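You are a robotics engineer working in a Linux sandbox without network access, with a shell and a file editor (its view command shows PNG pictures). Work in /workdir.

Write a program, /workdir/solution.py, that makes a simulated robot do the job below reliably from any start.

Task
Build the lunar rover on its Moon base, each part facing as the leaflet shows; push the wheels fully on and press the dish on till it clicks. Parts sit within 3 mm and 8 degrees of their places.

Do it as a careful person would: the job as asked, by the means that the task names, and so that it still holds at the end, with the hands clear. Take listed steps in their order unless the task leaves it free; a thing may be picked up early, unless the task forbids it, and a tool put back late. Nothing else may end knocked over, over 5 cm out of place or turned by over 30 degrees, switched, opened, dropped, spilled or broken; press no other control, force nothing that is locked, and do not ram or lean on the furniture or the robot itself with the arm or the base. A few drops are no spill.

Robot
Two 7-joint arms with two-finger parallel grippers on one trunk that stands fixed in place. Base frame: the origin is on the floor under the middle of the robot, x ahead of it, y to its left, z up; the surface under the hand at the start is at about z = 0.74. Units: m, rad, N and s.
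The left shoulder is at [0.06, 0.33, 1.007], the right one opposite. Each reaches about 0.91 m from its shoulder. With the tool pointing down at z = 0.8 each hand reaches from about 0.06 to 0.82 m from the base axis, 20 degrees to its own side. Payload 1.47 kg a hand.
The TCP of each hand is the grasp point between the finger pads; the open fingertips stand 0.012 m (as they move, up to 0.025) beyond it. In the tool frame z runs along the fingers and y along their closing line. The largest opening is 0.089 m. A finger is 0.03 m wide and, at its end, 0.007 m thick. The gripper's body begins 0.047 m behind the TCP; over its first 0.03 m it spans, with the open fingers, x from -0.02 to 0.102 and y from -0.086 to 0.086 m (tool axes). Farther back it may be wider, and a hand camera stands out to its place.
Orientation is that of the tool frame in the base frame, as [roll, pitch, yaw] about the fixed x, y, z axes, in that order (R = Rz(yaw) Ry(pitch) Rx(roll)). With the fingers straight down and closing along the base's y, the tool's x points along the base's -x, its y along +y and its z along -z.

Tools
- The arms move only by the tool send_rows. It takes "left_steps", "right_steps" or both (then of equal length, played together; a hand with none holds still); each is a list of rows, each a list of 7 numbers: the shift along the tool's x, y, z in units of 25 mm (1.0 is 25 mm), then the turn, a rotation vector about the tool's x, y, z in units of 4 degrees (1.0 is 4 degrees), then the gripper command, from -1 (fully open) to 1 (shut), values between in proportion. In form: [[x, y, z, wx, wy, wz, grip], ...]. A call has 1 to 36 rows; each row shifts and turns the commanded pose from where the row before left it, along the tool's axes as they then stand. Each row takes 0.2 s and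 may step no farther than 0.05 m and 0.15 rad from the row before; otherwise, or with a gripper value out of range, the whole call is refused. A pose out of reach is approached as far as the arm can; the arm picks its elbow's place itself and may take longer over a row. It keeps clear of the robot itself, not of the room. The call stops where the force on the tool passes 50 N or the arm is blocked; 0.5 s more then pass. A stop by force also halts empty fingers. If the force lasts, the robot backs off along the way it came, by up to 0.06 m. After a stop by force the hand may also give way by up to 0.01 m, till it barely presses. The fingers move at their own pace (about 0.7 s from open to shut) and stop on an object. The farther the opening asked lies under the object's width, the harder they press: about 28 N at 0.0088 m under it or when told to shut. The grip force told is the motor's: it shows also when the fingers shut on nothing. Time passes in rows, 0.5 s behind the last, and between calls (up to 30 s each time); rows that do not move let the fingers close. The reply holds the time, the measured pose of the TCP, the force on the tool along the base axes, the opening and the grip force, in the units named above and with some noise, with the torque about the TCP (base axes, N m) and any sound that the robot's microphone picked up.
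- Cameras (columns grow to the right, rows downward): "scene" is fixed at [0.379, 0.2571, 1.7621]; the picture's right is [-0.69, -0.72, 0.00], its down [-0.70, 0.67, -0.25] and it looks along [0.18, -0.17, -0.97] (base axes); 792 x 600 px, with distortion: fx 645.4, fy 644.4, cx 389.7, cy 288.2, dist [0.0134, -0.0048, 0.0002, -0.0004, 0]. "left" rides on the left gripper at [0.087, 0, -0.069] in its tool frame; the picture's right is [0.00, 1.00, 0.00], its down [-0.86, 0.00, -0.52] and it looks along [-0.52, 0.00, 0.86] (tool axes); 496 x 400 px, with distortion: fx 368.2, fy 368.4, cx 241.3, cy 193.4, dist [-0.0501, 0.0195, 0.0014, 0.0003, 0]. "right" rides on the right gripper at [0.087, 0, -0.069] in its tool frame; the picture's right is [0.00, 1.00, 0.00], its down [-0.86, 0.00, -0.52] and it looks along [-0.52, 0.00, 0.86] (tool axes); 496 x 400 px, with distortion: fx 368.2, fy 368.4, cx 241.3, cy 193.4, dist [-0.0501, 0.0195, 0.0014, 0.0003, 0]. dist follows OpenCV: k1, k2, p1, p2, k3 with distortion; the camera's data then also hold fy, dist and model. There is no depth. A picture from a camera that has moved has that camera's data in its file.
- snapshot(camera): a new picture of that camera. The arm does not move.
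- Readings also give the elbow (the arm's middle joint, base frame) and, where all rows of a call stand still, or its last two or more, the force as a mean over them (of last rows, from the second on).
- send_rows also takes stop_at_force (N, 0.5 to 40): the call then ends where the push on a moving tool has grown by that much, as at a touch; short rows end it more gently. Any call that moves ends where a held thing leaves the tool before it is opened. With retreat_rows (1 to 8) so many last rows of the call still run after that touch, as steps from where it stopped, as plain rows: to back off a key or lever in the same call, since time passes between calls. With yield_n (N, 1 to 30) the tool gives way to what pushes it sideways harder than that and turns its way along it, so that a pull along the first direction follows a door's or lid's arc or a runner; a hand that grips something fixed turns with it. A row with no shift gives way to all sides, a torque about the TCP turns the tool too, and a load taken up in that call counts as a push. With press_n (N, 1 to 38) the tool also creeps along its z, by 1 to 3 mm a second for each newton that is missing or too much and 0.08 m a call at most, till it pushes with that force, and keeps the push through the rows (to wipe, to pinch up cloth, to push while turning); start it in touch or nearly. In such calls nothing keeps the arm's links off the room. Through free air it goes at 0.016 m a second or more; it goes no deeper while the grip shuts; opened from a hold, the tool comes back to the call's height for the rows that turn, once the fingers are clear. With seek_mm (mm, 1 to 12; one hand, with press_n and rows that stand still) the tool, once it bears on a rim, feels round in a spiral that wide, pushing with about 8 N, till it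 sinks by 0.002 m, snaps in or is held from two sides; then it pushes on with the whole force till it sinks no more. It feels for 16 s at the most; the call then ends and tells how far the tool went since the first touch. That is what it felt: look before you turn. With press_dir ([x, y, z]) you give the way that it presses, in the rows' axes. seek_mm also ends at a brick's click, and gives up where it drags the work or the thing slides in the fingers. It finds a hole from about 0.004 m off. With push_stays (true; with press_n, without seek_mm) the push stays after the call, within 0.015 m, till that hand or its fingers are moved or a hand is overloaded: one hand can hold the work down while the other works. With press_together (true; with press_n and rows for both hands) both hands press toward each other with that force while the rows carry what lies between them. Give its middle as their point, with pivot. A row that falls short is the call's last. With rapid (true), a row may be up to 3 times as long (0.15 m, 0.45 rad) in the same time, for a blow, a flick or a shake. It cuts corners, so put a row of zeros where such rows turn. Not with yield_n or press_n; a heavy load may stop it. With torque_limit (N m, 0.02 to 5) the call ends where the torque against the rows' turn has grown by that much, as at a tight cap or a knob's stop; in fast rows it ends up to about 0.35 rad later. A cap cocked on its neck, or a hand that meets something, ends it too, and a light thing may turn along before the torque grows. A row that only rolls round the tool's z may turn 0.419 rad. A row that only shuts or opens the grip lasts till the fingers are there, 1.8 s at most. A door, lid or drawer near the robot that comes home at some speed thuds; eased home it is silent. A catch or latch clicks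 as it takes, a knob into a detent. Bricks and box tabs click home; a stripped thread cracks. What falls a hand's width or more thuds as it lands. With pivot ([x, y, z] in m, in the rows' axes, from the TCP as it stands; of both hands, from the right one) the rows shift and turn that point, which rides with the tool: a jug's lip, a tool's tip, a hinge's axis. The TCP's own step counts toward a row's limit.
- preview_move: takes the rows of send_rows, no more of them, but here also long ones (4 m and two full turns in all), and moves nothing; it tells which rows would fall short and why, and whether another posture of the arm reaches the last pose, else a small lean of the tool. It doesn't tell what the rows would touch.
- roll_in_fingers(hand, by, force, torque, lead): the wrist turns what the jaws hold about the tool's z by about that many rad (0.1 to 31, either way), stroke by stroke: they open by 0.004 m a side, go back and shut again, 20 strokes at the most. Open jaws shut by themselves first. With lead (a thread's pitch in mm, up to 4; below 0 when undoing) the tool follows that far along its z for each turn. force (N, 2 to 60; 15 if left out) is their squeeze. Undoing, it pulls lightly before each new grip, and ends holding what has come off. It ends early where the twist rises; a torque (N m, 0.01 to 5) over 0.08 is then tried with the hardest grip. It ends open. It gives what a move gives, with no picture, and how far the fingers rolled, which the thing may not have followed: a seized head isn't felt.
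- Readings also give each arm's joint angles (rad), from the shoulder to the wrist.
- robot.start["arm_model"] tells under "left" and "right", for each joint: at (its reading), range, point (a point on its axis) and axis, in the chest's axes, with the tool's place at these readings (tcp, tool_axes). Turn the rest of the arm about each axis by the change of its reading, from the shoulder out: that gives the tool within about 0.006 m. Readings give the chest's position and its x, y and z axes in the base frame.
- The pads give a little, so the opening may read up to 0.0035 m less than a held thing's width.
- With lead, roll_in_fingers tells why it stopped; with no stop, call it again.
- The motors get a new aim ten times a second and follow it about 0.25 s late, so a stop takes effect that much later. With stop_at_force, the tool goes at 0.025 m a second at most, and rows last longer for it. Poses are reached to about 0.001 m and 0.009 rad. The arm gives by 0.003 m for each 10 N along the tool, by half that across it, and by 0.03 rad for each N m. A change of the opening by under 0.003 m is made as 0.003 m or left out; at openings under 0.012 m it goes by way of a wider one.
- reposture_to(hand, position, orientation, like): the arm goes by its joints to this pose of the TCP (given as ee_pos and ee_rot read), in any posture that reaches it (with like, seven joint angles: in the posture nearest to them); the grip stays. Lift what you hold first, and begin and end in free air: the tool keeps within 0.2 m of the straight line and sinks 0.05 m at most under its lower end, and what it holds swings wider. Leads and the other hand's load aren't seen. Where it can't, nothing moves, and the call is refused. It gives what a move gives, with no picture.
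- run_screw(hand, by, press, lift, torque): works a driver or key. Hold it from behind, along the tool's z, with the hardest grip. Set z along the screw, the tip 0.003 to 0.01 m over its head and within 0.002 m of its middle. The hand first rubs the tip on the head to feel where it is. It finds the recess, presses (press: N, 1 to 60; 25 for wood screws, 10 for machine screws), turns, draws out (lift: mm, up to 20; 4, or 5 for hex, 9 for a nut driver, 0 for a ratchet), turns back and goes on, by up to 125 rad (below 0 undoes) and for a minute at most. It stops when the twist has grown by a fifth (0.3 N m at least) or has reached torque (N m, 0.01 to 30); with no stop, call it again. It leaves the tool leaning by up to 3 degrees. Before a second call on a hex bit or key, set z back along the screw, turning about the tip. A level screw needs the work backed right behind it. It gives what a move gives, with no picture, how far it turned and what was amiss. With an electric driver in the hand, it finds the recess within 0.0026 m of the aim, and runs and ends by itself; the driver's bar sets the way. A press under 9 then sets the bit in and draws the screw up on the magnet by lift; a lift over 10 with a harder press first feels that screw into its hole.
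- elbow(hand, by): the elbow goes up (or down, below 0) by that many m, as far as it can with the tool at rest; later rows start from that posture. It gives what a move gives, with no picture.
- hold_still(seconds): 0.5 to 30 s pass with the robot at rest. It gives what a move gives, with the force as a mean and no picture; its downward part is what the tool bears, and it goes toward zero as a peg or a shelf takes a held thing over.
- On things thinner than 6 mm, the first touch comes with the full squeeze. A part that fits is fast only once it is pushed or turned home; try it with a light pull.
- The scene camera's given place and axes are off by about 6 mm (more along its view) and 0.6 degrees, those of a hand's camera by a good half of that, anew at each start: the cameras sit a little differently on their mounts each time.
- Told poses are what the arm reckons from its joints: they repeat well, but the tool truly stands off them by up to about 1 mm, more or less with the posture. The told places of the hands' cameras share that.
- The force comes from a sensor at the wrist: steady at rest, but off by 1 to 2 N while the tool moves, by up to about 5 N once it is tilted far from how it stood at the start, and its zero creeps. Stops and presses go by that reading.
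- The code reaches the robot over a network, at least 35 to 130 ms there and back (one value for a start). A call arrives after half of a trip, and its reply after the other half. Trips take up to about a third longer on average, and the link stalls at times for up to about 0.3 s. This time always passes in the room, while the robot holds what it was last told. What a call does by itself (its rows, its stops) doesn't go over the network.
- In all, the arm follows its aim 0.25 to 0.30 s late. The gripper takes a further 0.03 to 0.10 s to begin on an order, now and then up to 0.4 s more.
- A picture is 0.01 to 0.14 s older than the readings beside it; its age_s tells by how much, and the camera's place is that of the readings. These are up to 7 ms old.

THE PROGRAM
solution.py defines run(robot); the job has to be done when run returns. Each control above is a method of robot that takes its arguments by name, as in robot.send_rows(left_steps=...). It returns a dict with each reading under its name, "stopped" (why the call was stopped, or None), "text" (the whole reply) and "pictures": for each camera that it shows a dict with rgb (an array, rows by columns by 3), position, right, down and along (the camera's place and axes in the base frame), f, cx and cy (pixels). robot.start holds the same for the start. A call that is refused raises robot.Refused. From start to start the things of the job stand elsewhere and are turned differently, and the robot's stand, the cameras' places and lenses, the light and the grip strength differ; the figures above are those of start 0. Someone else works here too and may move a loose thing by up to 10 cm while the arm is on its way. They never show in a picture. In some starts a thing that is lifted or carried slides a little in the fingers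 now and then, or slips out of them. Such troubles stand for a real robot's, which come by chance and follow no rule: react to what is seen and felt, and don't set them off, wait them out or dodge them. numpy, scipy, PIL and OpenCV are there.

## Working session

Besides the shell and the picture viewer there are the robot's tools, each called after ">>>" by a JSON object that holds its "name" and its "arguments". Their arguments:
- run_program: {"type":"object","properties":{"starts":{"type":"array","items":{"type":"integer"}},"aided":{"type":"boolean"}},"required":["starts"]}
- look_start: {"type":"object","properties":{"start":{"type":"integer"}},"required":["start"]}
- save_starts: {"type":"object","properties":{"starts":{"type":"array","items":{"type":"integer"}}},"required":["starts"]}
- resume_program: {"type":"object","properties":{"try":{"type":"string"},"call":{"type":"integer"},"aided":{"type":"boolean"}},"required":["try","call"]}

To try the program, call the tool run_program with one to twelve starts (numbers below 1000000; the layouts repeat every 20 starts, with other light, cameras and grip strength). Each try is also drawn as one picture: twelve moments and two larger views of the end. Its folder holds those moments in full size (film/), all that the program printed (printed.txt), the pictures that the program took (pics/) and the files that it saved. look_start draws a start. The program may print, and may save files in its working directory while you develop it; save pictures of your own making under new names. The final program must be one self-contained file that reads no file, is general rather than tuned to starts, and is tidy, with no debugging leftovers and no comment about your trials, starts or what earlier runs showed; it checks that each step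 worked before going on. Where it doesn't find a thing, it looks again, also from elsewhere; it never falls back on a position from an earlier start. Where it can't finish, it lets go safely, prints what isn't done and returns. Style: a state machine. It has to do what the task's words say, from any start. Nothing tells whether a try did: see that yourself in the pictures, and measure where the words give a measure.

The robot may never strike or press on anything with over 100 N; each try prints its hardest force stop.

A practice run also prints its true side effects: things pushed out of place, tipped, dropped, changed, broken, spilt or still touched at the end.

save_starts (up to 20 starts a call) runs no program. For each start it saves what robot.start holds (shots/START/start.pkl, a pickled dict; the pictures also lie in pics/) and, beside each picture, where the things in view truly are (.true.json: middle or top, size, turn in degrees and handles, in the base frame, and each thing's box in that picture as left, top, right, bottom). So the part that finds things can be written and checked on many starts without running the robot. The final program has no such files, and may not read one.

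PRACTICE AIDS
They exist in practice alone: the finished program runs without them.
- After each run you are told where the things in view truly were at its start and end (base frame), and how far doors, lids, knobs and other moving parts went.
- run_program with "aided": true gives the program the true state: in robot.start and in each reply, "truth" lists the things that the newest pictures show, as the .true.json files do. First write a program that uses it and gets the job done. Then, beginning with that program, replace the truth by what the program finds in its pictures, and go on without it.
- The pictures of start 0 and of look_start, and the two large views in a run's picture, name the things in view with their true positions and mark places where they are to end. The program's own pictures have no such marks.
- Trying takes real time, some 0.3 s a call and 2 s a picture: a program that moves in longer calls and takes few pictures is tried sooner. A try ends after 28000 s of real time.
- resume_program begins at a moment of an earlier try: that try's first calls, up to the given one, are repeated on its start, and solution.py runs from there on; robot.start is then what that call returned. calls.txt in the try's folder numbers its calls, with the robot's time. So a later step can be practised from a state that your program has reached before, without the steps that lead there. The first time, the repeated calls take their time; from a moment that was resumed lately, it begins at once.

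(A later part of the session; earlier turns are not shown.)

```bash
cd /workdir/dev && wc -l p[0-9]_*.py tail.py lib.py && cat p8_build.py
```

```text
   208 p1_geom.py
   238 p2_models.py
   167 p3_view.py
   117 p4_fit.py
   247 p5_find.py
   223 p6_arm.py
   237 p7_plan.py
   566 p8_build.py
   137 tail.py
    79 lib.py
  2219 total
# ---------------------------------------------------------------- the job

SURVEY = {"left": ((0.44, 0.12, 5), (0.66, 0.14, 24), (0.66, 0.40, 22), (0.44, 0.42, 5)),  # x, y and slant
          "right": ((0.44, -0.05, 5), (0.66, -0.06, 24), (0.66, -0.29, 22), (0.44, -0.31, 5))}
IN_HAND = (3, 0.3, 3, 0.7, 5, 0.7)  # slack of a part between the fingers, in the tool's axes
SEEN = 0.3  # the least support of something that is there
GATE = 4 * MM  # how far before its stud, axle or socket a part is lined up
REAR_BOX, DISH_KNOB = np.array([7, 78, 51.6]) * MM, np.array([0, 0, 32.6]) * MM
MAX_SETBACKS, MAX_MOVES = 10, 50


class Builder:
    """The state machine: each state is a method that gives the next one."""

    def __init__(self, robot):
        self.robot = robot
        self.arms = [Arm(robot, name) for name in ("left", "right")]
        self.places = leaflet()
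        self.base = Thing("base", frame(EZ * TABLE))
        self.loose, self.doubts, self.spots, self.extent = [], [], [], None
        self.place = self.places[0]  # the leaflet's step in hand
        self.move = self.target = None  # the move in hand, and where it goes: that step's place or a bare spot
        self.held = None  # the pose of the held part in the tool's axes
        self.calibrated = set()
        self.surveys = self.moves = self.setbacks = self.misses = 0
        self.clicked = self.inspected = False

    def run(self):
        state = self.survey
        while state:
            try:
                state = state()
            except self.robot.Refused as refusal:
                again = self.survey if self.held is None else self.put_aside
                state = None if state == self.finish else self.setback(f"refused: {refusal}", again)

    def setback(self, reason, state):
        print(f"{self.place.kind}: {reason}")
        self.setbacks += 1
        if self.setbacks <= MAX_SETBACKS:
            return state
        return self.put_aside if self.held is not None and self.setbacks <= MAX_SETBACKS + 2 else self.finish

    def give_up(self, thing, reason):
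        """A part wasn't as thought: it is looked for anew, and the rover checked if it lay by that."""
        self.doubts.append(thing)
        if thing in self.loose:
            self.loose.remove(thing)
        return self.setback(reason, self.inspect if self.by_rover(thing) else self.survey)

    # ------------------------------------------------------------ what is known

    @property
    def built(self):
        return [place.part for place in self.places if place.part]

    def things(self, but=None):
        return [thing for thing in [self.base] + self.built + self.loose if thing is not but]

    def room(self, but=None):
        return Room(self.things(but), self.extent)

    def by_rover(self, thing):
        return self.places[0].done and gap_between(thing.pose, self.base.pose)[0] < 0.16

    def host(self, place):
        """The pose of what a place is on."""
        return next((thing.pose for thing in [self.base] + self.built if thing.kind == place.host), np.eye(4))

    def goal(self, place):
        return self.host(place) @ place.pose

    def seat(self, place):
        """The pose in which a part comes to rest in its place."""
        return self.goal(place) @ SAG.get(place.kind, np.eye(4))

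    def way(self, place):
        return self.host(place)[:3, :3] @ place.way

    def error(self, place, pose):
        """How far a part at this pose is short of its place, off to the side of it, and turned from it."""
        middle, goal, way = SHAPES[place.kind].middle, self.goal(place), self.way(place)
        shift = apply(self.seat(place), middle) - apply(pose, middle)
        turn = rotvec(inverse(goal) @ pose @ min(symmetries(place.kind), key=lambda s: gap_between(goal, pose @ s)[1]))
        if len(symmetries(place.kind)) > 1:
            turn = np.cross(turn, place.way)
        return shift @ way, np.linalg.norm(np.cross(shift, way)), np.linalg.norm(turn)

    def rover(self, kinds):
        """The parts of these kinds that are in their places, as one shape in the base's axes; and the others."""
        parts = [place.part for place in self.places if place.done] + [self.base]
        parts, shape = [part for part in parts if part.kind in kinds], Shape()
        for part in parts:
            shape.add(part.shape, inverse(self.base.pose) @ part.pose)
        return shape, [thing for thing in self.things() if thing not in parts]

    def move_rover(self, pose):
        change = planar(*pose[:2, 3], TABLE, yaw_of(pose)) @ inverse(self.base.pose)
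        for thing in [self.base] + self.built:
            thing.pose = change @ thing.pose

    def forget(self, place):
        """A part isn't in its place, and so neither is what was on it."""
        place.part, place.done = None, False
        self.clicked &= place.kind != "dish"
        for other in self.places:
            if other.host == place.kind:
                self.forget(other)

    def other(self, arm):
        return next(item for item in self.arms if item is not arm)

    # ------------------------------------------------------------ getting about

    def load(self, arm):
        return self.move.thing if self.held is not None and arm is self.move.arm else None

    def headroom(self, arm, pose, top):
        """How far a tool pose must rise for the hand and its load to pass over that height."""
        points = apply(pose, hand_corners(arm.opening, arm.opening))
        if self.load(arm):
            points = np.r_[points, apply(pose @ self.held, self.move.thing.shape.cloud)]
        return max(0.0, top + 0.02 - points[:, 2].min())

    def travel(self, arm, goal, back=EZ):
        """Rises, and goes across to a pose that lies back from the goal just enough to clear all things."""
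        if self.extent is None:
            return arm.swing(goal)
        room, start = self.room(self.load(arm)), arm.aim
        top = room.top_along(start[:3, 3], goal[:3, 3], 0.13)
        start = shifted(start, EZ * self.headroom(arm, start, top))
        end = shifted(goal, back / back[2] * self.headroom(arm, goal, top))
        overhangs = [room.overhang(pose) for pose in arm.path(arm.aim, [start, end])]
        lift = EZ * min(2 * (max(overhangs) - max(overhangs[0], overhangs[-1])), 0.06)
        arm.glide(shifted(start, lift))
        return not arm.reply["stopped"] and arm.swing(shifted(end, lift)) and (not lift.any() or arm.glide(end))

    def make_way(self, arm):
        """Parks the other arm; tells whether it is out of the way."""
        other = self.other(arm)
        return gap_between(other.aim, other.parking)[0] < 0.02 or self.travel(other, other.parking)

    def look_from(self, arm, tool):
        self.make_way(arm)
        arm.set_grip(OPEN)
        self.travel(arm, tool)
        return arm.look()

    def tool_for(self, back):
        """The tool's pose for the held part to stand that far short of where it goes."""
        goal = shifted(self.goal(self.target), -self.way(self.target) * back)
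        planned = self.move.end @ self.move.grip.pose
        return min(goal @ symmetries(self.target.kind) @ inverse(self.held),
                   key=lambda tool: gap_between(tool, planned)[1])

    def let_go(self):
        """Opens a little, backs off, opens wide and looks."""
        arm, thing = self.move.arm, self.move.thing
        thing.pose, self.held = arm.tool @ self.held, None
        arm.spread(min(arm.opening + 2 * RELEASE + MM, OPEN))
        top = Room(self.things() + [thing], self.extent).top_along(arm.aim[:3, 3], arm.aim[:3, 3], 0.07)
        back = max(0.05, (self.headroom(arm, arm.aim, top) - 0.015) / -arm.aim[2, 2])
        arm.glide(arm.aim @ frame(-EZ * back), pace=0.01)
        arm.spread(OPEN)
        return arm.look()

    # ------------------------------------------------------------ measuring

    def find_rover(self, view, slack, others=()):
        """The base's pose by the chassis and the parts on its studs; None if they don't show there."""
        body, rest = self.rover(("chassis", "fender", "seat", "console", "camera"))
        rest = [thing for thing in rest if thing in self.built] + list(others)
        pose, support = locate(body, self.base.pose, view, slack, rest, reach=36, turns=(-3, -1.5, 0, 1.5, 3), tries=2)
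        plausible = gap_between(pose, self.base.pose)[0] < 3 * MM or painted(body, pose, view, rest)[0] > 0.7
        return pose if support > SEEN and plausible else None

    def measure_rover(self, view, others=()):
        pose = self.find_rover(view, STANDING, others)
        if pose is not None:
            self.move_rover(pose)
        return pose is not None

    def measure_held(self, view):
        """Follows the held part if it has slid; tells whether it is seen between the fingers."""
        thing, pads = self.move.thing, view.tool @ frame(EZ * (finger_reach(view.opening) - 8 * MM))
        thing.pose = view.tool @ self.held
        if view.opening < EMPTY:
            return False
        pose, support = locate_in(pads, thing, view, IN_HAND, turns=())
        for turns, step in ((3, 2), (9, 4)):
            fit = locate_in(pads, thing, view, IN_HAND, reach=45, turns=np.arange(-turns, turns + 1) * step,
                            axis=pads[:3, 1], depths=np.arange(-3, 4) * step, tries=3)
            if fit[1] > support + 0.03 * step:
                pose, support = fit
        pose = nearest_like(thing.kind, pose, thing.pose)
        moved = np.linalg.norm(view.project(apply(pose, thing.shape.cloud)) - view.project(thing.cloud), axis=1)
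        if support > SEEN and moved.mean() > 2:
            thing.pose, self.held = pose, inverse(view.tool) @ pose
        return support > SEEN

    def measure_host(self, view):
        """Finds what the held part goes on, in the same picture as the part."""
        thing = self.move.thing
        if self.target.host == "base":
            view = self.other(self.move.arm).look()
            seen, support = locate(thing.shape, thing.pose, view, (4, 4, 0.1, 0.1, 0.1, 1), reach=8)
            pose, backing = locate(self.base.shape, self.base.pose, view, STANDING, [Thing(thing.kind, seen)])
            if min(support, backing) > SEEN:
                self.move_rover(thing.pose @ inverse(seen) @ pose)
            return min(support, backing) > SEEN
        if self.target.host and not self.measure_rover(view, [thing]):
            return False
        if self.target.host == "mast":
            mast = self.built[-1]
            mast.pose = locate(mast.shape, mast.pose, view, (0.4, 0.4, 0.3, 1.5, 1.5, 1), [thing], reach=6)[0]
        return True

    def judge(self, place, views):
        """Takes note of how a part sits in its place; tells whether it is seen there at all."""
        pose, support = seen_in_place(Thing(place.kind, self.seat(place)), views, self.things(place.part))
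        short, aside, turn = self.error(place, pose)
        place.done = support > SEEN and short < 2.8 * MM and aside < 5 * MM and turn < 12 * DEG
        place.part.pose = pose if support > SEEN and not place.done else self.seat(place)
        return support > SEEN

    # ------------------------------------------------------------ planning

    def site(self, arm, place, options, but):
        watch = shifted(self.base.pose, self.way(place) * (place.depth + GATE)) if place.host else None
        return Site(arm, place.kind, self.goal(place), self.room(but), RELEASE, options, watch)

    def sources(self, things):
        return [(arm, thing, Site(arm, thing.kind, thing.pose, self.room(thing), SPREAD, grips(thing.kind)))
                for arm in self.arms for thing in things]

    def targets(self, place):
        return {arm: self.site(arm, place, grips(place.kind), place.part) for arm in self.arms}

    def blocker(self, place):
        """The nearest of the later steps, if no hand can get at this place any more; else None."""
        later = [other for other in self.places[self.places.index(place):] if other.done and other.kind != place.kind]
        if later and not any(site.usable() for site in self.targets(place).values()):
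            return min(later, key=lambda other: np.linalg.norm(other.part.middle - self.goal(place)[:3, 3]))
        return None

    def asides(self, kind, rest):
        """Places on the bare table where a part could lie that way."""
        reach = np.linalg.norm(apply(rest, SHAPES[kind].cloud)[:, :2], axis=1).max()
        things = self.things(self.move.thing if self.held is not None else None)
        room, spots = Room(things + [doubt for doubt in self.doubts if doubt.kind == "spot"], self.extent), []
        for spot in self.spots:
            if (len(spots) < 6 and all(np.linalg.norm(spot - other) > 0.08 for other in spots)
                    and np.linalg.norm(room.cloud[:, :2] - spot[:2], axis=1).min() > reach + 0.01):
                spots.append(spot)
        yaws = (0, 90) if kind == "wheel" else range(0, 360, 90)
        return [Place(kind, None, planar(*spot, yaw * DEG) @ rest, -EZ, 0.015) for spot in spots for yaw in yaws]

    def plan_relay(self, place, sources):
        """A move to a bare spot from where a part can go on to its place, or else to lie there more upright."""
        best, limit, targets = (None, None), np.inf, self.targets(place)
        for rest in rests(place.kind):
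            for aside in self.asides(place.kind, rest):
                move = best_move(sources, self.targets(aside), limit)
                if move:
                    onward = best_move(self.sources([Thing(place.kind, aside.pose)]), targets)
                    gain = uprightness(place.kind, rest) - uprightness(place.kind, move.start)
                    cost = move.cost + (onward.cost if onward else 300 - 100 * gain if gain > 0.1 else np.inf)
                    if cost < limit:
                        best, limit = (move, aside), cost
            if limit < 2 * MAX_COST:
                break
        return best

    def replan(self, targets):
        """Picks the place that the part goes to most easily as it is now held; tells whether there is any."""
        grip, limit = Grip(inverse(self.held), self.move.grip.width, 0), MAX_COST
        for target in targets:
            cost, end = self.site(self.move.arm, target, [grip], self.move.thing).best(0)
            if cost < limit:
                limit, self.target, self.move.grip, self.move.end = cost, target, grip, end
        return limit < MAX_COST

    # ------------------------------------------------------------ states

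    def survey(self):
        """Looks over the whole table, from other places each time, and lists what lies there."""
        views, shift = [], self.surveys % 3
        self.surveys += 1
        for arm in self.arms:
            own = [self.look_from(arm, arm.viewpoint((x, y + 0.05 * shift * arm.side, TABLE), 0.42, 25 * DEG,
                                                     (slant + 4 * shift) * DEG)) for x, y, slant in SURVEY[arm.name]]
            eye = None if arm.name in self.calibrated else calibrate(own)
            if eye is not None:
                arm.eye = eye
                self.calibrated.add(arm.name)
            for view in own:
                view.eye = arm.eye
            views += own
        overview = Overview(views)
        model = Thing("base", np.eye(4), self.rover(SHAPES)[0])
        found = overview.search([model], [(TABLE, np.ones_like(overview.table))], 1, [], [])
        if not found:
            return self.setback("the base isn't found", self.survey)
        self.move_rover(found[0].pose)
        wanted = Counter(place.kind for place in self.places if not place.part)
        self.loose = overview.loose_parts(wanted, [self.base] + self.built, self.doubts)
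        self.spots = overview.spots()
        if self.extent is None:
            self.extent = np.concatenate([thing.cloud for thing in self.things()])
        return self.choose

    def choose(self):
        """Takes the leaflet's next step and plans which arm brings which part."""
        self.place = next((place for place in self.places if not place.done), self.places[-1])
        self.moves += 1
        if self.moves > MAX_MOVES or self.setbacks > MAX_SETBACKS:
            return self.finish
        if self.place.done:
            return self.press if not self.clicked else self.finish if self.inspected else self.inspect
        alike = [place for place in self.places if place.kind == self.place.kind and not place.done]
        things = [thing for thing in self.loose if thing.kind == self.place.kind]
        askew = [place for place in alike if place.part]
        if askew:
            alike, things = askew[:1], [askew[0].part]
        if not things:
            return self.setback("not found", self.survey)
        sources = self.sources(things)
        plans = [(best_move(sources, self.targets(place)), place) for place in alike]
        self.move, self.place = max(plans, key=lambda plan: plan[0].cost if plan[0] else -1)
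        self.target, self.misses, self.inspected = self.place, 0, False
        if not self.move:
            blocker = self.blocker(self.place)
            if blocker:
                self.place, sources = blocker, self.sources([blocker.part])
            self.move, self.target = self.plan_relay(self.place, sources)
        if not self.move:
            self.doubts += things
            return self.setback("no way to bring it", self.inspect if askew else self.survey)
        return self.approach

    def approach(self):
        """Goes over the part and looks whether it lies as thought."""
        arm, thing = self.move.arm, self.move.thing
        tool = self.move.start @ self.move.grip.pose
        arm.set_grip(OPEN)
        if not (self.make_way(arm) and self.travel(arm, tool, -tool[:3, 2])):
            return self.setback("the hand didn't get there", self.survey)
        view, grip = arm.look(), self.move.grip
        arm.zero = arm.force
        if self.by_rover(thing):
            self.measure_rover(view, [thing])
        pose, score = closer_look(thing, view, self.things(thing))
        if score < SURE[thing.kind] * credit(thing, self.doubts):
            return self.give_up(thing, "not where it was")
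        shift, turn = gap_between(thing.pose, pose)
        self.move.start, thing.pose = pose @ inverse(thing.pose) @ self.move.start, pose
        room = self.room(thing).around(thing.cloud)
        clear = room.clearance(self.move.start @ grip.pose, grip.width, grip.opening(SPREAD))
        return self.grasp if shift < 0.008 and turn < 10 * DEG and clear > MM / 2 else self.choose

    def grasp(self):
        """Comes down round the part, grips it, and sees how it sits in the fingers."""
        arm, thing, grip = self.move.arm, self.move.thing, self.move.grip
        tool = self.move.start @ grip.pose
        above = shifted(tool, -tool[:3, 2] * (arm.aim[2, 3] - tool[2, 3]) / -tool[2, 2])
        arm.set_grip(grip.opening(SPREAD))
        arm.glide(above, above, above)
        if not arm.glide(tool, pace=0.005, stop_at_force=4):
            arm.glide(above)
            return self.give_up(thing, "the fingers met something")
        arm.settle(tool)
        arm.spread(0)
        view = arm.look()
        thing.pose = shifted(self.move.start, view.tool[:3, 1] * (view.tool[:3, 1] @ (view.tool - tool)[:3, 3]))
        pose, support = locate_in(frame(thing.middle), thing, view, (3, 3, 0.1, 0.1, 0.1, 3), reach=8)
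        if support < SEEN or not -3.5 * MM < view.opening - grip.width < 2 * MM:
            arm.spread(grip.opening(SPREAD))
            arm.glide(above)
            return self.give_up(thing, "the grip failed")
        thing.pose, self.held = pose, inverse(view.tool) @ pose
        if thing in self.loose:
            self.loose.remove(thing)
            return self.carry
        self.forget(self.place)
        short, aside, turn = self.error(self.place, pose)
        on_its_way = self.target is self.place and short < self.place.depth and aside < 3 * MM and turn < 20 * DEG
        return self.insert if on_its_way else self.draw_back

    def carry(self):
        """Takes the part to above where it goes; for the chassis, which hides its socket, the other hand watches."""
        arm, watcher = self.move.arm, self.other(self.move.arm)
        self.make_way(arm)
        if not self.travel(arm, self.tool_for(self.target.depth + GATE)):
            return self.setback("the way was cut short", self.put_aside)
        if self.target.host == "base":
            tool = lookout(watcher, self.base.middle, 0.40, 45, self.room(), arm.balls(arm.aim))
            if tool is None or not self.travel(watcher, tool):
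                return self.setback("the other hand can't watch", self.put_aside)
        return self.align

    def align(self):
        """Looks and corrects until the part stands right before where it goes."""
        arm = self.move.arm
        for _ in range(5):
            view = arm.look()
            if not self.measure_held(view):
                return self.setback("not seen in the fingers", self.put_aside)
            if not self.measure_host(view):
                return self.setback("its place isn't where it was", self.put_aside)
            shift, turn = gap_between(inverse(self.held), self.move.grip.pose)
            if shift > 5 * MM or turn > 5 * DEG:
                return self.setback("slid in the fingers", self.carry if self.replan([self.target]) else self.put_aside)
            gate = self.tool_for(self.target.depth + GATE)
            near = gap_between(gate, arm.tool)[0] < 2 * MM
            if not near:
                arm.glide(shifted(gate, EZ * max(0.0, arm.aim[2, 3] - gate[2, 3])))
            if not arm.glide(gate, pace=0.004, stop_at_force=3):
                self.misses += 1
                return self.setback("met something on the way down", self.carry if self.misses < 3 else self.put_aside)
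            if near or not self.target.host:
                break
        arm.settle(gate)
        arm.pause()
        arm.zero = arm.force
        return self.insert if self.target.host else self.set_down

    def insert(self):
        """Slides the part home, giving way to the side where it catches; a wheel is pushed up to its collar."""
        arm, way, depth = self.move.arm, self.way(self.target), self.target.depth
        seated, beyond = (2.5, 3.5 * MM) if self.target.kind == "wheel" else (1.2, -0.6 * MM)
        sight = (arm.aim @ MOUNT)[:3, 2]
        dither = unit(sight - sight @ way * way) * (0, 1.5, -1.5)[self.misses % 3] * MM
        home = shifted(self.tool_for(0), dither)
        free, nearest, stalls = min(depth, way @ (home - arm.tool)[:3, 3]), np.inf, 0
        arm.glide(shifted(arm.aim, dither), shifted(home, -way * min(0.4 * free, 4 * MM)), pace=0.001, stop_at_force=2.5)
        while stalls < 7 and arm.opening > EMPTY:
            short, resistance = way @ (home - arm.tool)[:3, 3], way @ (arm.zero - arm.force)
            if resistance < seated:
                free = short
            elif free - short > 0.55 * depth:  # it has missed, and tips the rover
                break
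            if short < -beyond or (short < min(0.3 * depth, 2.5 * MM + stalls * MM) and resistance > seated):
                return self.release
            nearest, stalls = (short, 0) if short < nearest - 0.7 * MM else (nearest, stalls + 1)
            ahead = 0 if resistance > 3.5 else 2 if resistance < 1 and 4 * MM < short < depth - 4 * MM else 0.8
            arm.creep(way, ahead * MM)
        self.misses += 1
        return self.setback("didn't go on", self.draw_back)

    def draw_back(self):
        """Draws the held part off its place, and feels that the rover doesn't come along."""
        arm, way, start = self.move.arm, self.way(self.place), self.move.arm.aim
        for _ in np.arange(self.error(self.place, arm.tool @ self.held)[0], self.place.depth + GATE, 2 * MM):
            arm.creep(-way, 2 * MM)
        arm.pause()
        if self.place.host != "base" and way @ (arm.force - arm.zero) > 0.8:
            arm.glide(start, pace=0.002)
            return self.setback("sticks", self.release)
        return self.carry if not self.misses else self.align if self.misses < 4 else self.put_aside

    def release(self):
        """Lets go, backs off and looks whether the part sits in its place."""
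        thing, place = self.move.thing, self.place
        view = self.let_go()
        if place.host != "base":
            self.measure_rover(view, [thing])
        place.part = thing
        self.judge(place, [view])
        if not place.done:
            return self.setback("doesn't seem to sit right", self.inspect)
        self.setbacks = 0
        return self.choose

    def put_aside(self):
        """Takes a part that can't go on as it is held back to where it lay, or to a bare spot."""
        arm, kind = self.move.arm, self.move.thing.kind
        self.misses += 1
        if arm.opening < EMPTY:
            self.held = None
            return self.inspect if self.built else self.survey
        self.make_way(arm)
        choices = [self.asides(kind, rest) for rest in rests(kind)]
        former = Thing("spot", self.move.start, SHAPES[kind])
        if former.cloud[:, 2].min() < FLOORS[1] + 2 * MM and credit(former, self.doubts) == 1:
            choices.insert(0, [Place(kind, None, self.move.start, -EZ, 0.015)])
        if any(self.replan(targets) for targets in choices):
            self.travel(arm, self.tool_for(self.target.depth + GATE))
        else:
            self.travel(arm, shifted(arm.aim, (self.move.start - arm.aim @ self.held)[:3, 3]))
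        return self.set_down

    def set_down(self):
        """Lowers the part until it touches, lets go and looks how it lies."""
        arm, thing = self.move.arm, self.move.thing
        drop = apply(arm.tool @ self.held, thing.shape.cloud)[:, 2].min() - TABLE
        if not arm.touch(shifted(arm.aim, -EZ * drop), 9 * MM) and self.setbacks <= MAX_SETBACKS:
            here = arm.tool @ self.held
            self.doubts.append(Thing("spot", here, thing.shape))
            return self.setback("no table felt under it", self.put_aside)
        view = self.let_go()
        if self.misses:
            return self.survey
        thing.pose = shifted(thing.pose, EZ * (TABLE - thing.cloud[:, 2].min()))
        thing.pose, score = closer_look(thing, view, self.things())
        self.loose.append(thing)
        return self.choose if score > SURE[thing.kind] else self.survey

    def press(self):
        """One hand keeps the rover's rear down while the other presses the dish until it clicks."""
        chassis = self.built[0]
        points = [apply(chassis.pose, REAR_BOX), apply(self.built[-1].pose, DISH_KNOB)]
        _, tools, arms = min(((*best_pair(arms, points, self.room()), arms) for arms in (self.arms, self.arms[::-1])),
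                             key=lambda option: option[0])
        if tools is None or not self.make_way(arms[0]):
            return self.setback("can't be reached with both hands", self.finish)
        ready = True
        for arm, tool in zip(arms, inverse(chassis.pose) @ tools):
            arm.set_grip(0)
            ready = (ready and self.travel(arm, chassis.pose @ tool) and self.measure_rover(arm.look())
                     and arm.touch(chassis.pose @ tool))
        self.clicked, self.inspected = ready and press_down(*arms), False
        for arm in arms[::-1]:
            self.travel(arm, arm.parking)
        return self.inspect if self.clicked else self.setback("didn't click", self.inspect if ready else self.survey)

    def inspect(self):
        """Looks at the rover from two sides and judges every part on it afresh."""
        views = []
        for arm in self.arms:
            tool = lookout(arm, self.base.middle + EZ * 0.04, 0.3, 42, self.room(), roll=70 * DEG)
            view = self.look_from(arm, arm.home if tool is None else tool)
            if self.places[0].done:
                pose = self.find_rover(view, (4, 4, 1, 1, 1, 3))
            else:
                pose, support = locate(self.base.shape, self.base.pose, view, STANDING, self.built)
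                pose = pose if support > SEEN else None
            if pose is not None:
                view.tool = self.base.pose @ inverse(pose) @ view.tool
                views.append(view)
        if not views:
            if not self.places[0].done:
                self.forget(self.places[0])
            return self.setback("the rover isn't where it was", self.survey)
        for place in self.places:
            if place.part and not (place.done and place.host == "base"):
                shown = max(painted(place.part.shape, self.seat(place), view, self.things(place.part))[1]
                            for view in views)
                if shown > 0.25 and not self.judge(place, views):
                    self.forget(place)
        self.inspected = True
        missing = Counter(place.kind for place in self.places if not place.part)
        return self.survey if missing - Counter(thing.kind for thing in self.loose) else self.choose

    def finish(self):
        """Tells what is left undone and takes the hands clear."""
        undone = [place.kind for place in self.places if not place.done] + ["the dish's click"] * (not self.clicked)
        print("Not done: " + ", ".join(undone) if undone else "The rover is built.")
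        if self.held is not None:
            self.set_down()
        self.make_way(self.arms[0])
        for arm in self.arms:
            self.travel(arm, arm.home)


def run(robot):
    Builder(robot).run()
```

```bash
cd /workdir/dev && cat p7_plan.py
```

```text
# ---------------------------------------------------------------- grips and their planning

# Where each part can be held: closing axis, middle of the grip (mm), width (mm), and a cost.
HOLDS = {
    "chassis": [(EX, (0, -6, 30), 84.8, 0)],
    "wheel": [(EY, (0, 0, 0), 53.4, 0), (EX, (0, 0, 20), 17.2, 4)],
    "fender": [(EX, (12.8, 0, 26.5), 40.4, 0), (EY, (-1, 0, 23), 21.8, 1)],
    "seat": [(EY, (0, 14.2, 40), 5.6, 0), (EY, (0, 0.2, 14.2), 33.4, 1), (EX, (0, 14, 36), 33.4, 2)],
    "console": [(EY, (0, 0, 34), 15.6, 0), (EX, (0, 0, 34), 27.5, 0.5)],
    "camera": [(EX, (0, 2, 32), 15.4, 0), (EY, (0, -3.5, 30), 34.4, 2)],
    "mast": [(EY, (0, 0, 28), 11.8, 0), (EY, (0, 0, 56.5), 16, 3)],
    "dish": [(EY, (0, 0, 29), 12, 0), (EY, (0, 0, 19.5), 54, 12)],
}
SPREAD = 5 * MM  # how far each finger stands off a part before the grip
RELEASE = 3.5 * MM  # and after it
MAX_STRETCH = 0.63
MAX_COST = 40
HAND_GAP = 0.04  # the least room between the two arms


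@dataclass(eq=False)
class Grip:
    """The tool's pose in a part's axes, the width held, and how poor a grip that is."""
    pose: np.ndarray
    width: float
    cost: float

    def opening(self, gap):
        return min(max(self.width + 2 * gap, 0.014), OPEN)


def box_distance(points, low, high):
    return np.linalg.norm(np.maximum(np.maximum(low - points, points - high), 0), axis=1).min(initial=1.0)


@lru_cache(64)
def hand_boxes(width, opening):
    """The room that the hand takes while it comes in open and shuts: boxes in the tool's axes, for y > 0."""
    tip, inner, outer = finger_reach(width) + MM, width / 2, opening / 2
    return np.array([[(-0.016, inner, -0.050), (0.016, outer + 0.008, tip)],
                     [(-0.009, inner, -0.050), (0.009, outer + 0.016, tip - 0.012)],
                     [(-0.020, inner, -0.050), (0.020, outer + 0.038, tip - 0.045)],
                     [(-0.048, 0, -0.300), (0.045, 0.075, -0.042)],
                     [(0.045, 0, -0.100), (0.106, 0.025, -0.046)]])


@lru_cache(64)
def hand_corners(width, opening):
    boxes = hand_boxes(width, opening)
    corners = np.concatenate([boxes[:, ends, (0, 1, 2)] for ends in product((0, 1), repeat=3)])
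    return np.r_[corners, corners * (1, -1, 1)]


@lru_cache(None)
def grips(kind):
    """All the ways to hold a part: the fingers leant about the closing axis, shifted, deep or shallow."""
    found = []
    for (axis, middle, width, cost), sign, lean in product(HOLDS[kind], (1, -1), np.arange(-180, 180, 10)):
        closing, width = sign * axis, width * MM
        along = rot(closing * lean * DEG) @ -EZ
        axes = np.array([np.cross(closing, along), closing, along]).T
        local = (SHAPES[kind].cloud - np.array(middle) * MM) @ axes
        wider = local[np.abs(local[:, 1]) > width / 2 + 0.6 * MM] / MM
        for depth, shift in product((4, 7, 10, 13), (0, -7, 7, -11, 11)):
            if local[:, 2].min() / MM < depth - 62 and kind != "chassis":
                continue
            if np.any((np.abs(wider[:, 0] - shift) < 17) & (np.abs(wider[:, 2] - depth + 18) < 20)):
                continue
            tcp = np.array(middle) * MM + axes @ (shift * MM, 0, depth * MM - finger_reach(width))
            weakness = max(0, 10 - depth) ** 2 / 12 + shift ** 2 / 70
            found.append(Grip(frame(tcp, axes), width, cost + weakness))
    return found


class Room:
    """What the hand must keep clear of: the things seen, the table, and whatever stands behind them."""

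    def __init__(self, things, extent):
        self.cloud = np.concatenate([np.zeros((0, 3))] + [thing.cloud for thing in things])
        self.backs = np.array([(np.cos(angle), np.sin(angle), -0.55) for angle in (0, 15 * DEG)])
        self.limits = (extent[:, :2] @ self.backs[:, :2].T).max(0) + 0.025 + self.backs[:, 2] * TABLE
        self.floor = FLOORS[1]

    def around(self, points, radius=0.15):
        """The part of the room round something that stands at these points."""
        room = copy(self)
        room.cloud = self.cloud[np.linalg.norm(self.cloud[:, :2] - points.mean(0)[:2], axis=1) < radius]
        room.floor = min(self.floor, points[:, 2].min())
        return room

    def clearance(self, tool, width, opening):
        lowest = apply(tool, hand_corners(width, opening))[:, 2].min()
        points = apply(inverse(tool), self.cloud[self.cloud[:, 2] > lowest - 6 * MM])
        points[:, 1] = np.abs(points[:, 1])
        return min(lowest - self.floor, *(box_distance(points, *box) for box in hand_boxes(width, opening)))

    def overhang(self, tool):
        """How far the hand's camera stands out over where nothing has been looked at."""
        return max(0.0, (self.backs @ apply(tool, (0.105, 0, -0.05)) - self.limits).max())

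    def top_along(self, start, end, radius):
        """The height of the tallest thing within radius of a line."""
        way, points = (end - start)[:2], self.cloud[:, :2] - start[:2]
        share = np.clip(points @ way / max(way @ way, 1e-9), 0, 1)
        near = np.linalg.norm(points - share[:, None] * way, axis=1) < radius
        return self.cloud[near, 2].max(initial=TABLE + 0.03)


def strain(arm, tools):
    """How hard these tool poses are for an arm; infinite where it can't take them."""
    def beyond(values, scale):
        return (np.maximum(values, 0) / scale) ** 2

    lean = np.arccos(np.clip(-tools[..., 2, 2], -1, 1)) / DEG
    cost = np.full(lean.shape, np.inf)
    upright = lean < 52
    if upright.any():
        tools, lean = tools[upright], lean[upright]
        stretch, roll, _ = arm.posture(tools)
        from_stop = np.minimum(roll, 2 * np.pi - roll) / DEG
        radius = np.linalg.norm(arm.wrist(tools)[:, :2], axis=1)
        x, y = np.moveaxis(tools[:, :2, :3] @ HAND_BALLS[:, :3].T + tools[:, :2, 3:], 1, 0)
        possible = (stretch < MAX_STRETCH) & (radius > 0.17) & ((y * arm.side).min(1) > -0.24) & (y.min(1) > -0.51)
        cost[upright] = np.where(possible, 0, np.inf) + (
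            lean / 10 + beyond(lean, 25) + beyond(stretch - 0.59, 0.02) + beyond(0.26 - radius, 0.02)
            + beyond(0.27 - x.min(1), 0.015) + beyond(25 - from_stop, 12) + beyond(8 - from_stop, 3))
    return cost


class Site:
    """One end of a move: the poses that a part has or may take there, and what they cost with each grip."""

    def __init__(self, arm, kind, pose, room, gap, options, watch=None):
        self.room, self.gap, self.options = room.around(Thing(kind, pose).cloud), gap, options
        self.poses = pose @ symmetries(kind)
        self.tools = self.poses @ np.array([grip.pose for grip in options])[:, None]
        corners = np.array([hand_corners(grip.width, grip.opening(gap)).T for grip in options])
        lowest = (self.tools[..., 2, :3] @ corners).min(-1) + self.tools[..., 2, 3]
        self.costs = np.full(lowest.shape, np.inf)
        self.costs[lowest > self.room.floor + MM] = strain(arm, self.tools[lowest > self.room.floor + MM])
        if watch is not None:  # the camera should look at the chassis, not past it
            seen = apply(inverse(watch), self.tools[..., :3, 3] + 0.05 * self.tools[..., :3, 0])[..., :2]
            past = np.linalg.norm(np.maximum(np.abs(seen + (0, 0.007)) - (0.025, 0.08), 0), axis=-1)
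            self.costs += np.minimum((past / 0.03) ** 2, 9)
        self.bounds, self.chosen = self.costs.min(1), {}

    def best(self, index):
        """The least cost of a grip here, and the part's pose for it."""
        if index not in self.chosen:
            grip, least, pose = self.options[index], MAX_COST, None
            for k in np.argsort(self.costs[index]):
                if self.costs[index, k] >= least:
                    break
                tool = self.tools[index, k]
                clear = self.room.clearance(tool, grip.width, grip.opening(self.gap)) / MM
                cost = self.costs[index, k] + max(0, 5 - clear) ** 2 / 2.5 + self.room.overhang(tool) / 0.004
                if clear > 1 and cost < least:
                    least, pose = cost, self.poses[k]
            self.bounds[index], self.chosen[index] = np.inf if pose is None else least, pose
        return self.bounds[index], self.chosen[index]

    def usable(self):
        return any(self.best(index)[0] < MAX_COST / 2 for index in np.argsort(self.bounds))


@dataclass(eq=False)
class Move:
    """A part taken by one arm with one grip from one pose to another."""
    arm: Arm
    thing: Thing
    grip: Grip
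    start: np.ndarray
    end: np.ndarray
    cost: float


def best_move(sources, targets, limit=MAX_COST):
    """The cheapest move from one of the sources (arm, part and site) to that arm's target site, or None."""
    move, limit = None, min(limit, MAX_COST)
    for arm, thing, source in sources:
        own, target = np.array([grip.cost for grip in source.options]), targets[arm]
        bounds = own + source.bounds + target.bounds
        for index in np.argsort(bounds):
            if bounds[index] >= limit:
                break
            picking, start = source.best(index)
            if own[index] + picking + target.bounds[index] < limit:
                placing, end = target.best(index)
                if own[index] + picking + placing < limit:
                    limit = own[index] + picking + placing
                    move = Move(arm, thing, source.options[index], start, end, limit)
    return move


def touches(arm, point, room):
    """The best tool poses that set the shut fingertips on a point from above, each with its cost."""
    room, found = room.around(point[None]), []
    for spin, axis, lean in product(range(0, 360, 20), (EX, EY), range(-40, 41, 10)):
        axes = rot(EZ * spin * DEG) @ DOWN @ rot(axis * lean * DEG)
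        edge = np.r_[-np.sign(axes[2, :2].round(3)) * (0.014, 0.007), finger_reach(0)]
        tool = frame(point - axes @ edge, axes)
        cost = strain(arm, tool[None])[0] + room.overhang(tool) / 0.004
        if cost < np.inf and (lean or axis is EX) and room.clearance(shifted(tool, EZ * 8 * MM), 0, 0) > 3 * MM:
            found.append((cost, tool))
    return sorted(found, key=lambda touch: touch[0])[:120]


def separation(balls, others):
    return (np.linalg.norm(balls[0][:, None] - others[0], axis=2) - balls[1][:, None] - others[1]).min()


def passes(arm, goal, others, gap):
    """Whether an arm keeps that gap to the other arm's balls all the way from its parking place to a goal."""
    return all(separation(arm.balls(pose), others) > gap for pose in arm.path(arm.parking, [goal]))


def best_pair(arms, points, room):
    """The cheapest way for two arms to touch a point each, one after the other: its cost and the tool poses."""
    options = [[(cost, tool, arm.balls(tool)) for cost, tool in touches(arm, point, room)]
               for arm, point in zip(arms, points)]
    pairs = [(one[0] + other[0] + (max(0, 0.07 - separation(one[2], other[2])) / 0.012) ** 2, one, other)
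             for one, other in product(*options)]
    for cost, one, other in sorted(pairs, key=lambda pair: pair[0])[:1500]:
        if separation(one[2], other[2]) > HAND_GAP and passes(arms[1], shifted(other[1], EZ * 0.03), one[2], HAND_GAP):
            return cost, (one[1], other[1])
    return np.inf, None


def lookout(arm, target, distance, slant, room, others=None, roll=0):
    """The easiest tool pose for a look at a target, clear of the other arm's balls; None if there is none."""
    options = list(product(np.arange(15, 350, 10) * DEG, (0, 6, 12)))
    tools = np.array([arm.viewpoint(target, distance, turn, (slant - less) * DEG) for turn, less in options])
    costs = strain(arm, tools) + [abs(turn - roll) + less / 3 for turn, less in options]
    for k in np.argsort(costs):
        if costs[k] < np.inf and not room.overhang(tools[k]) and (not others or passes(arm, tools[k], others, 0.06)):
            return tools[k]
    return None
```

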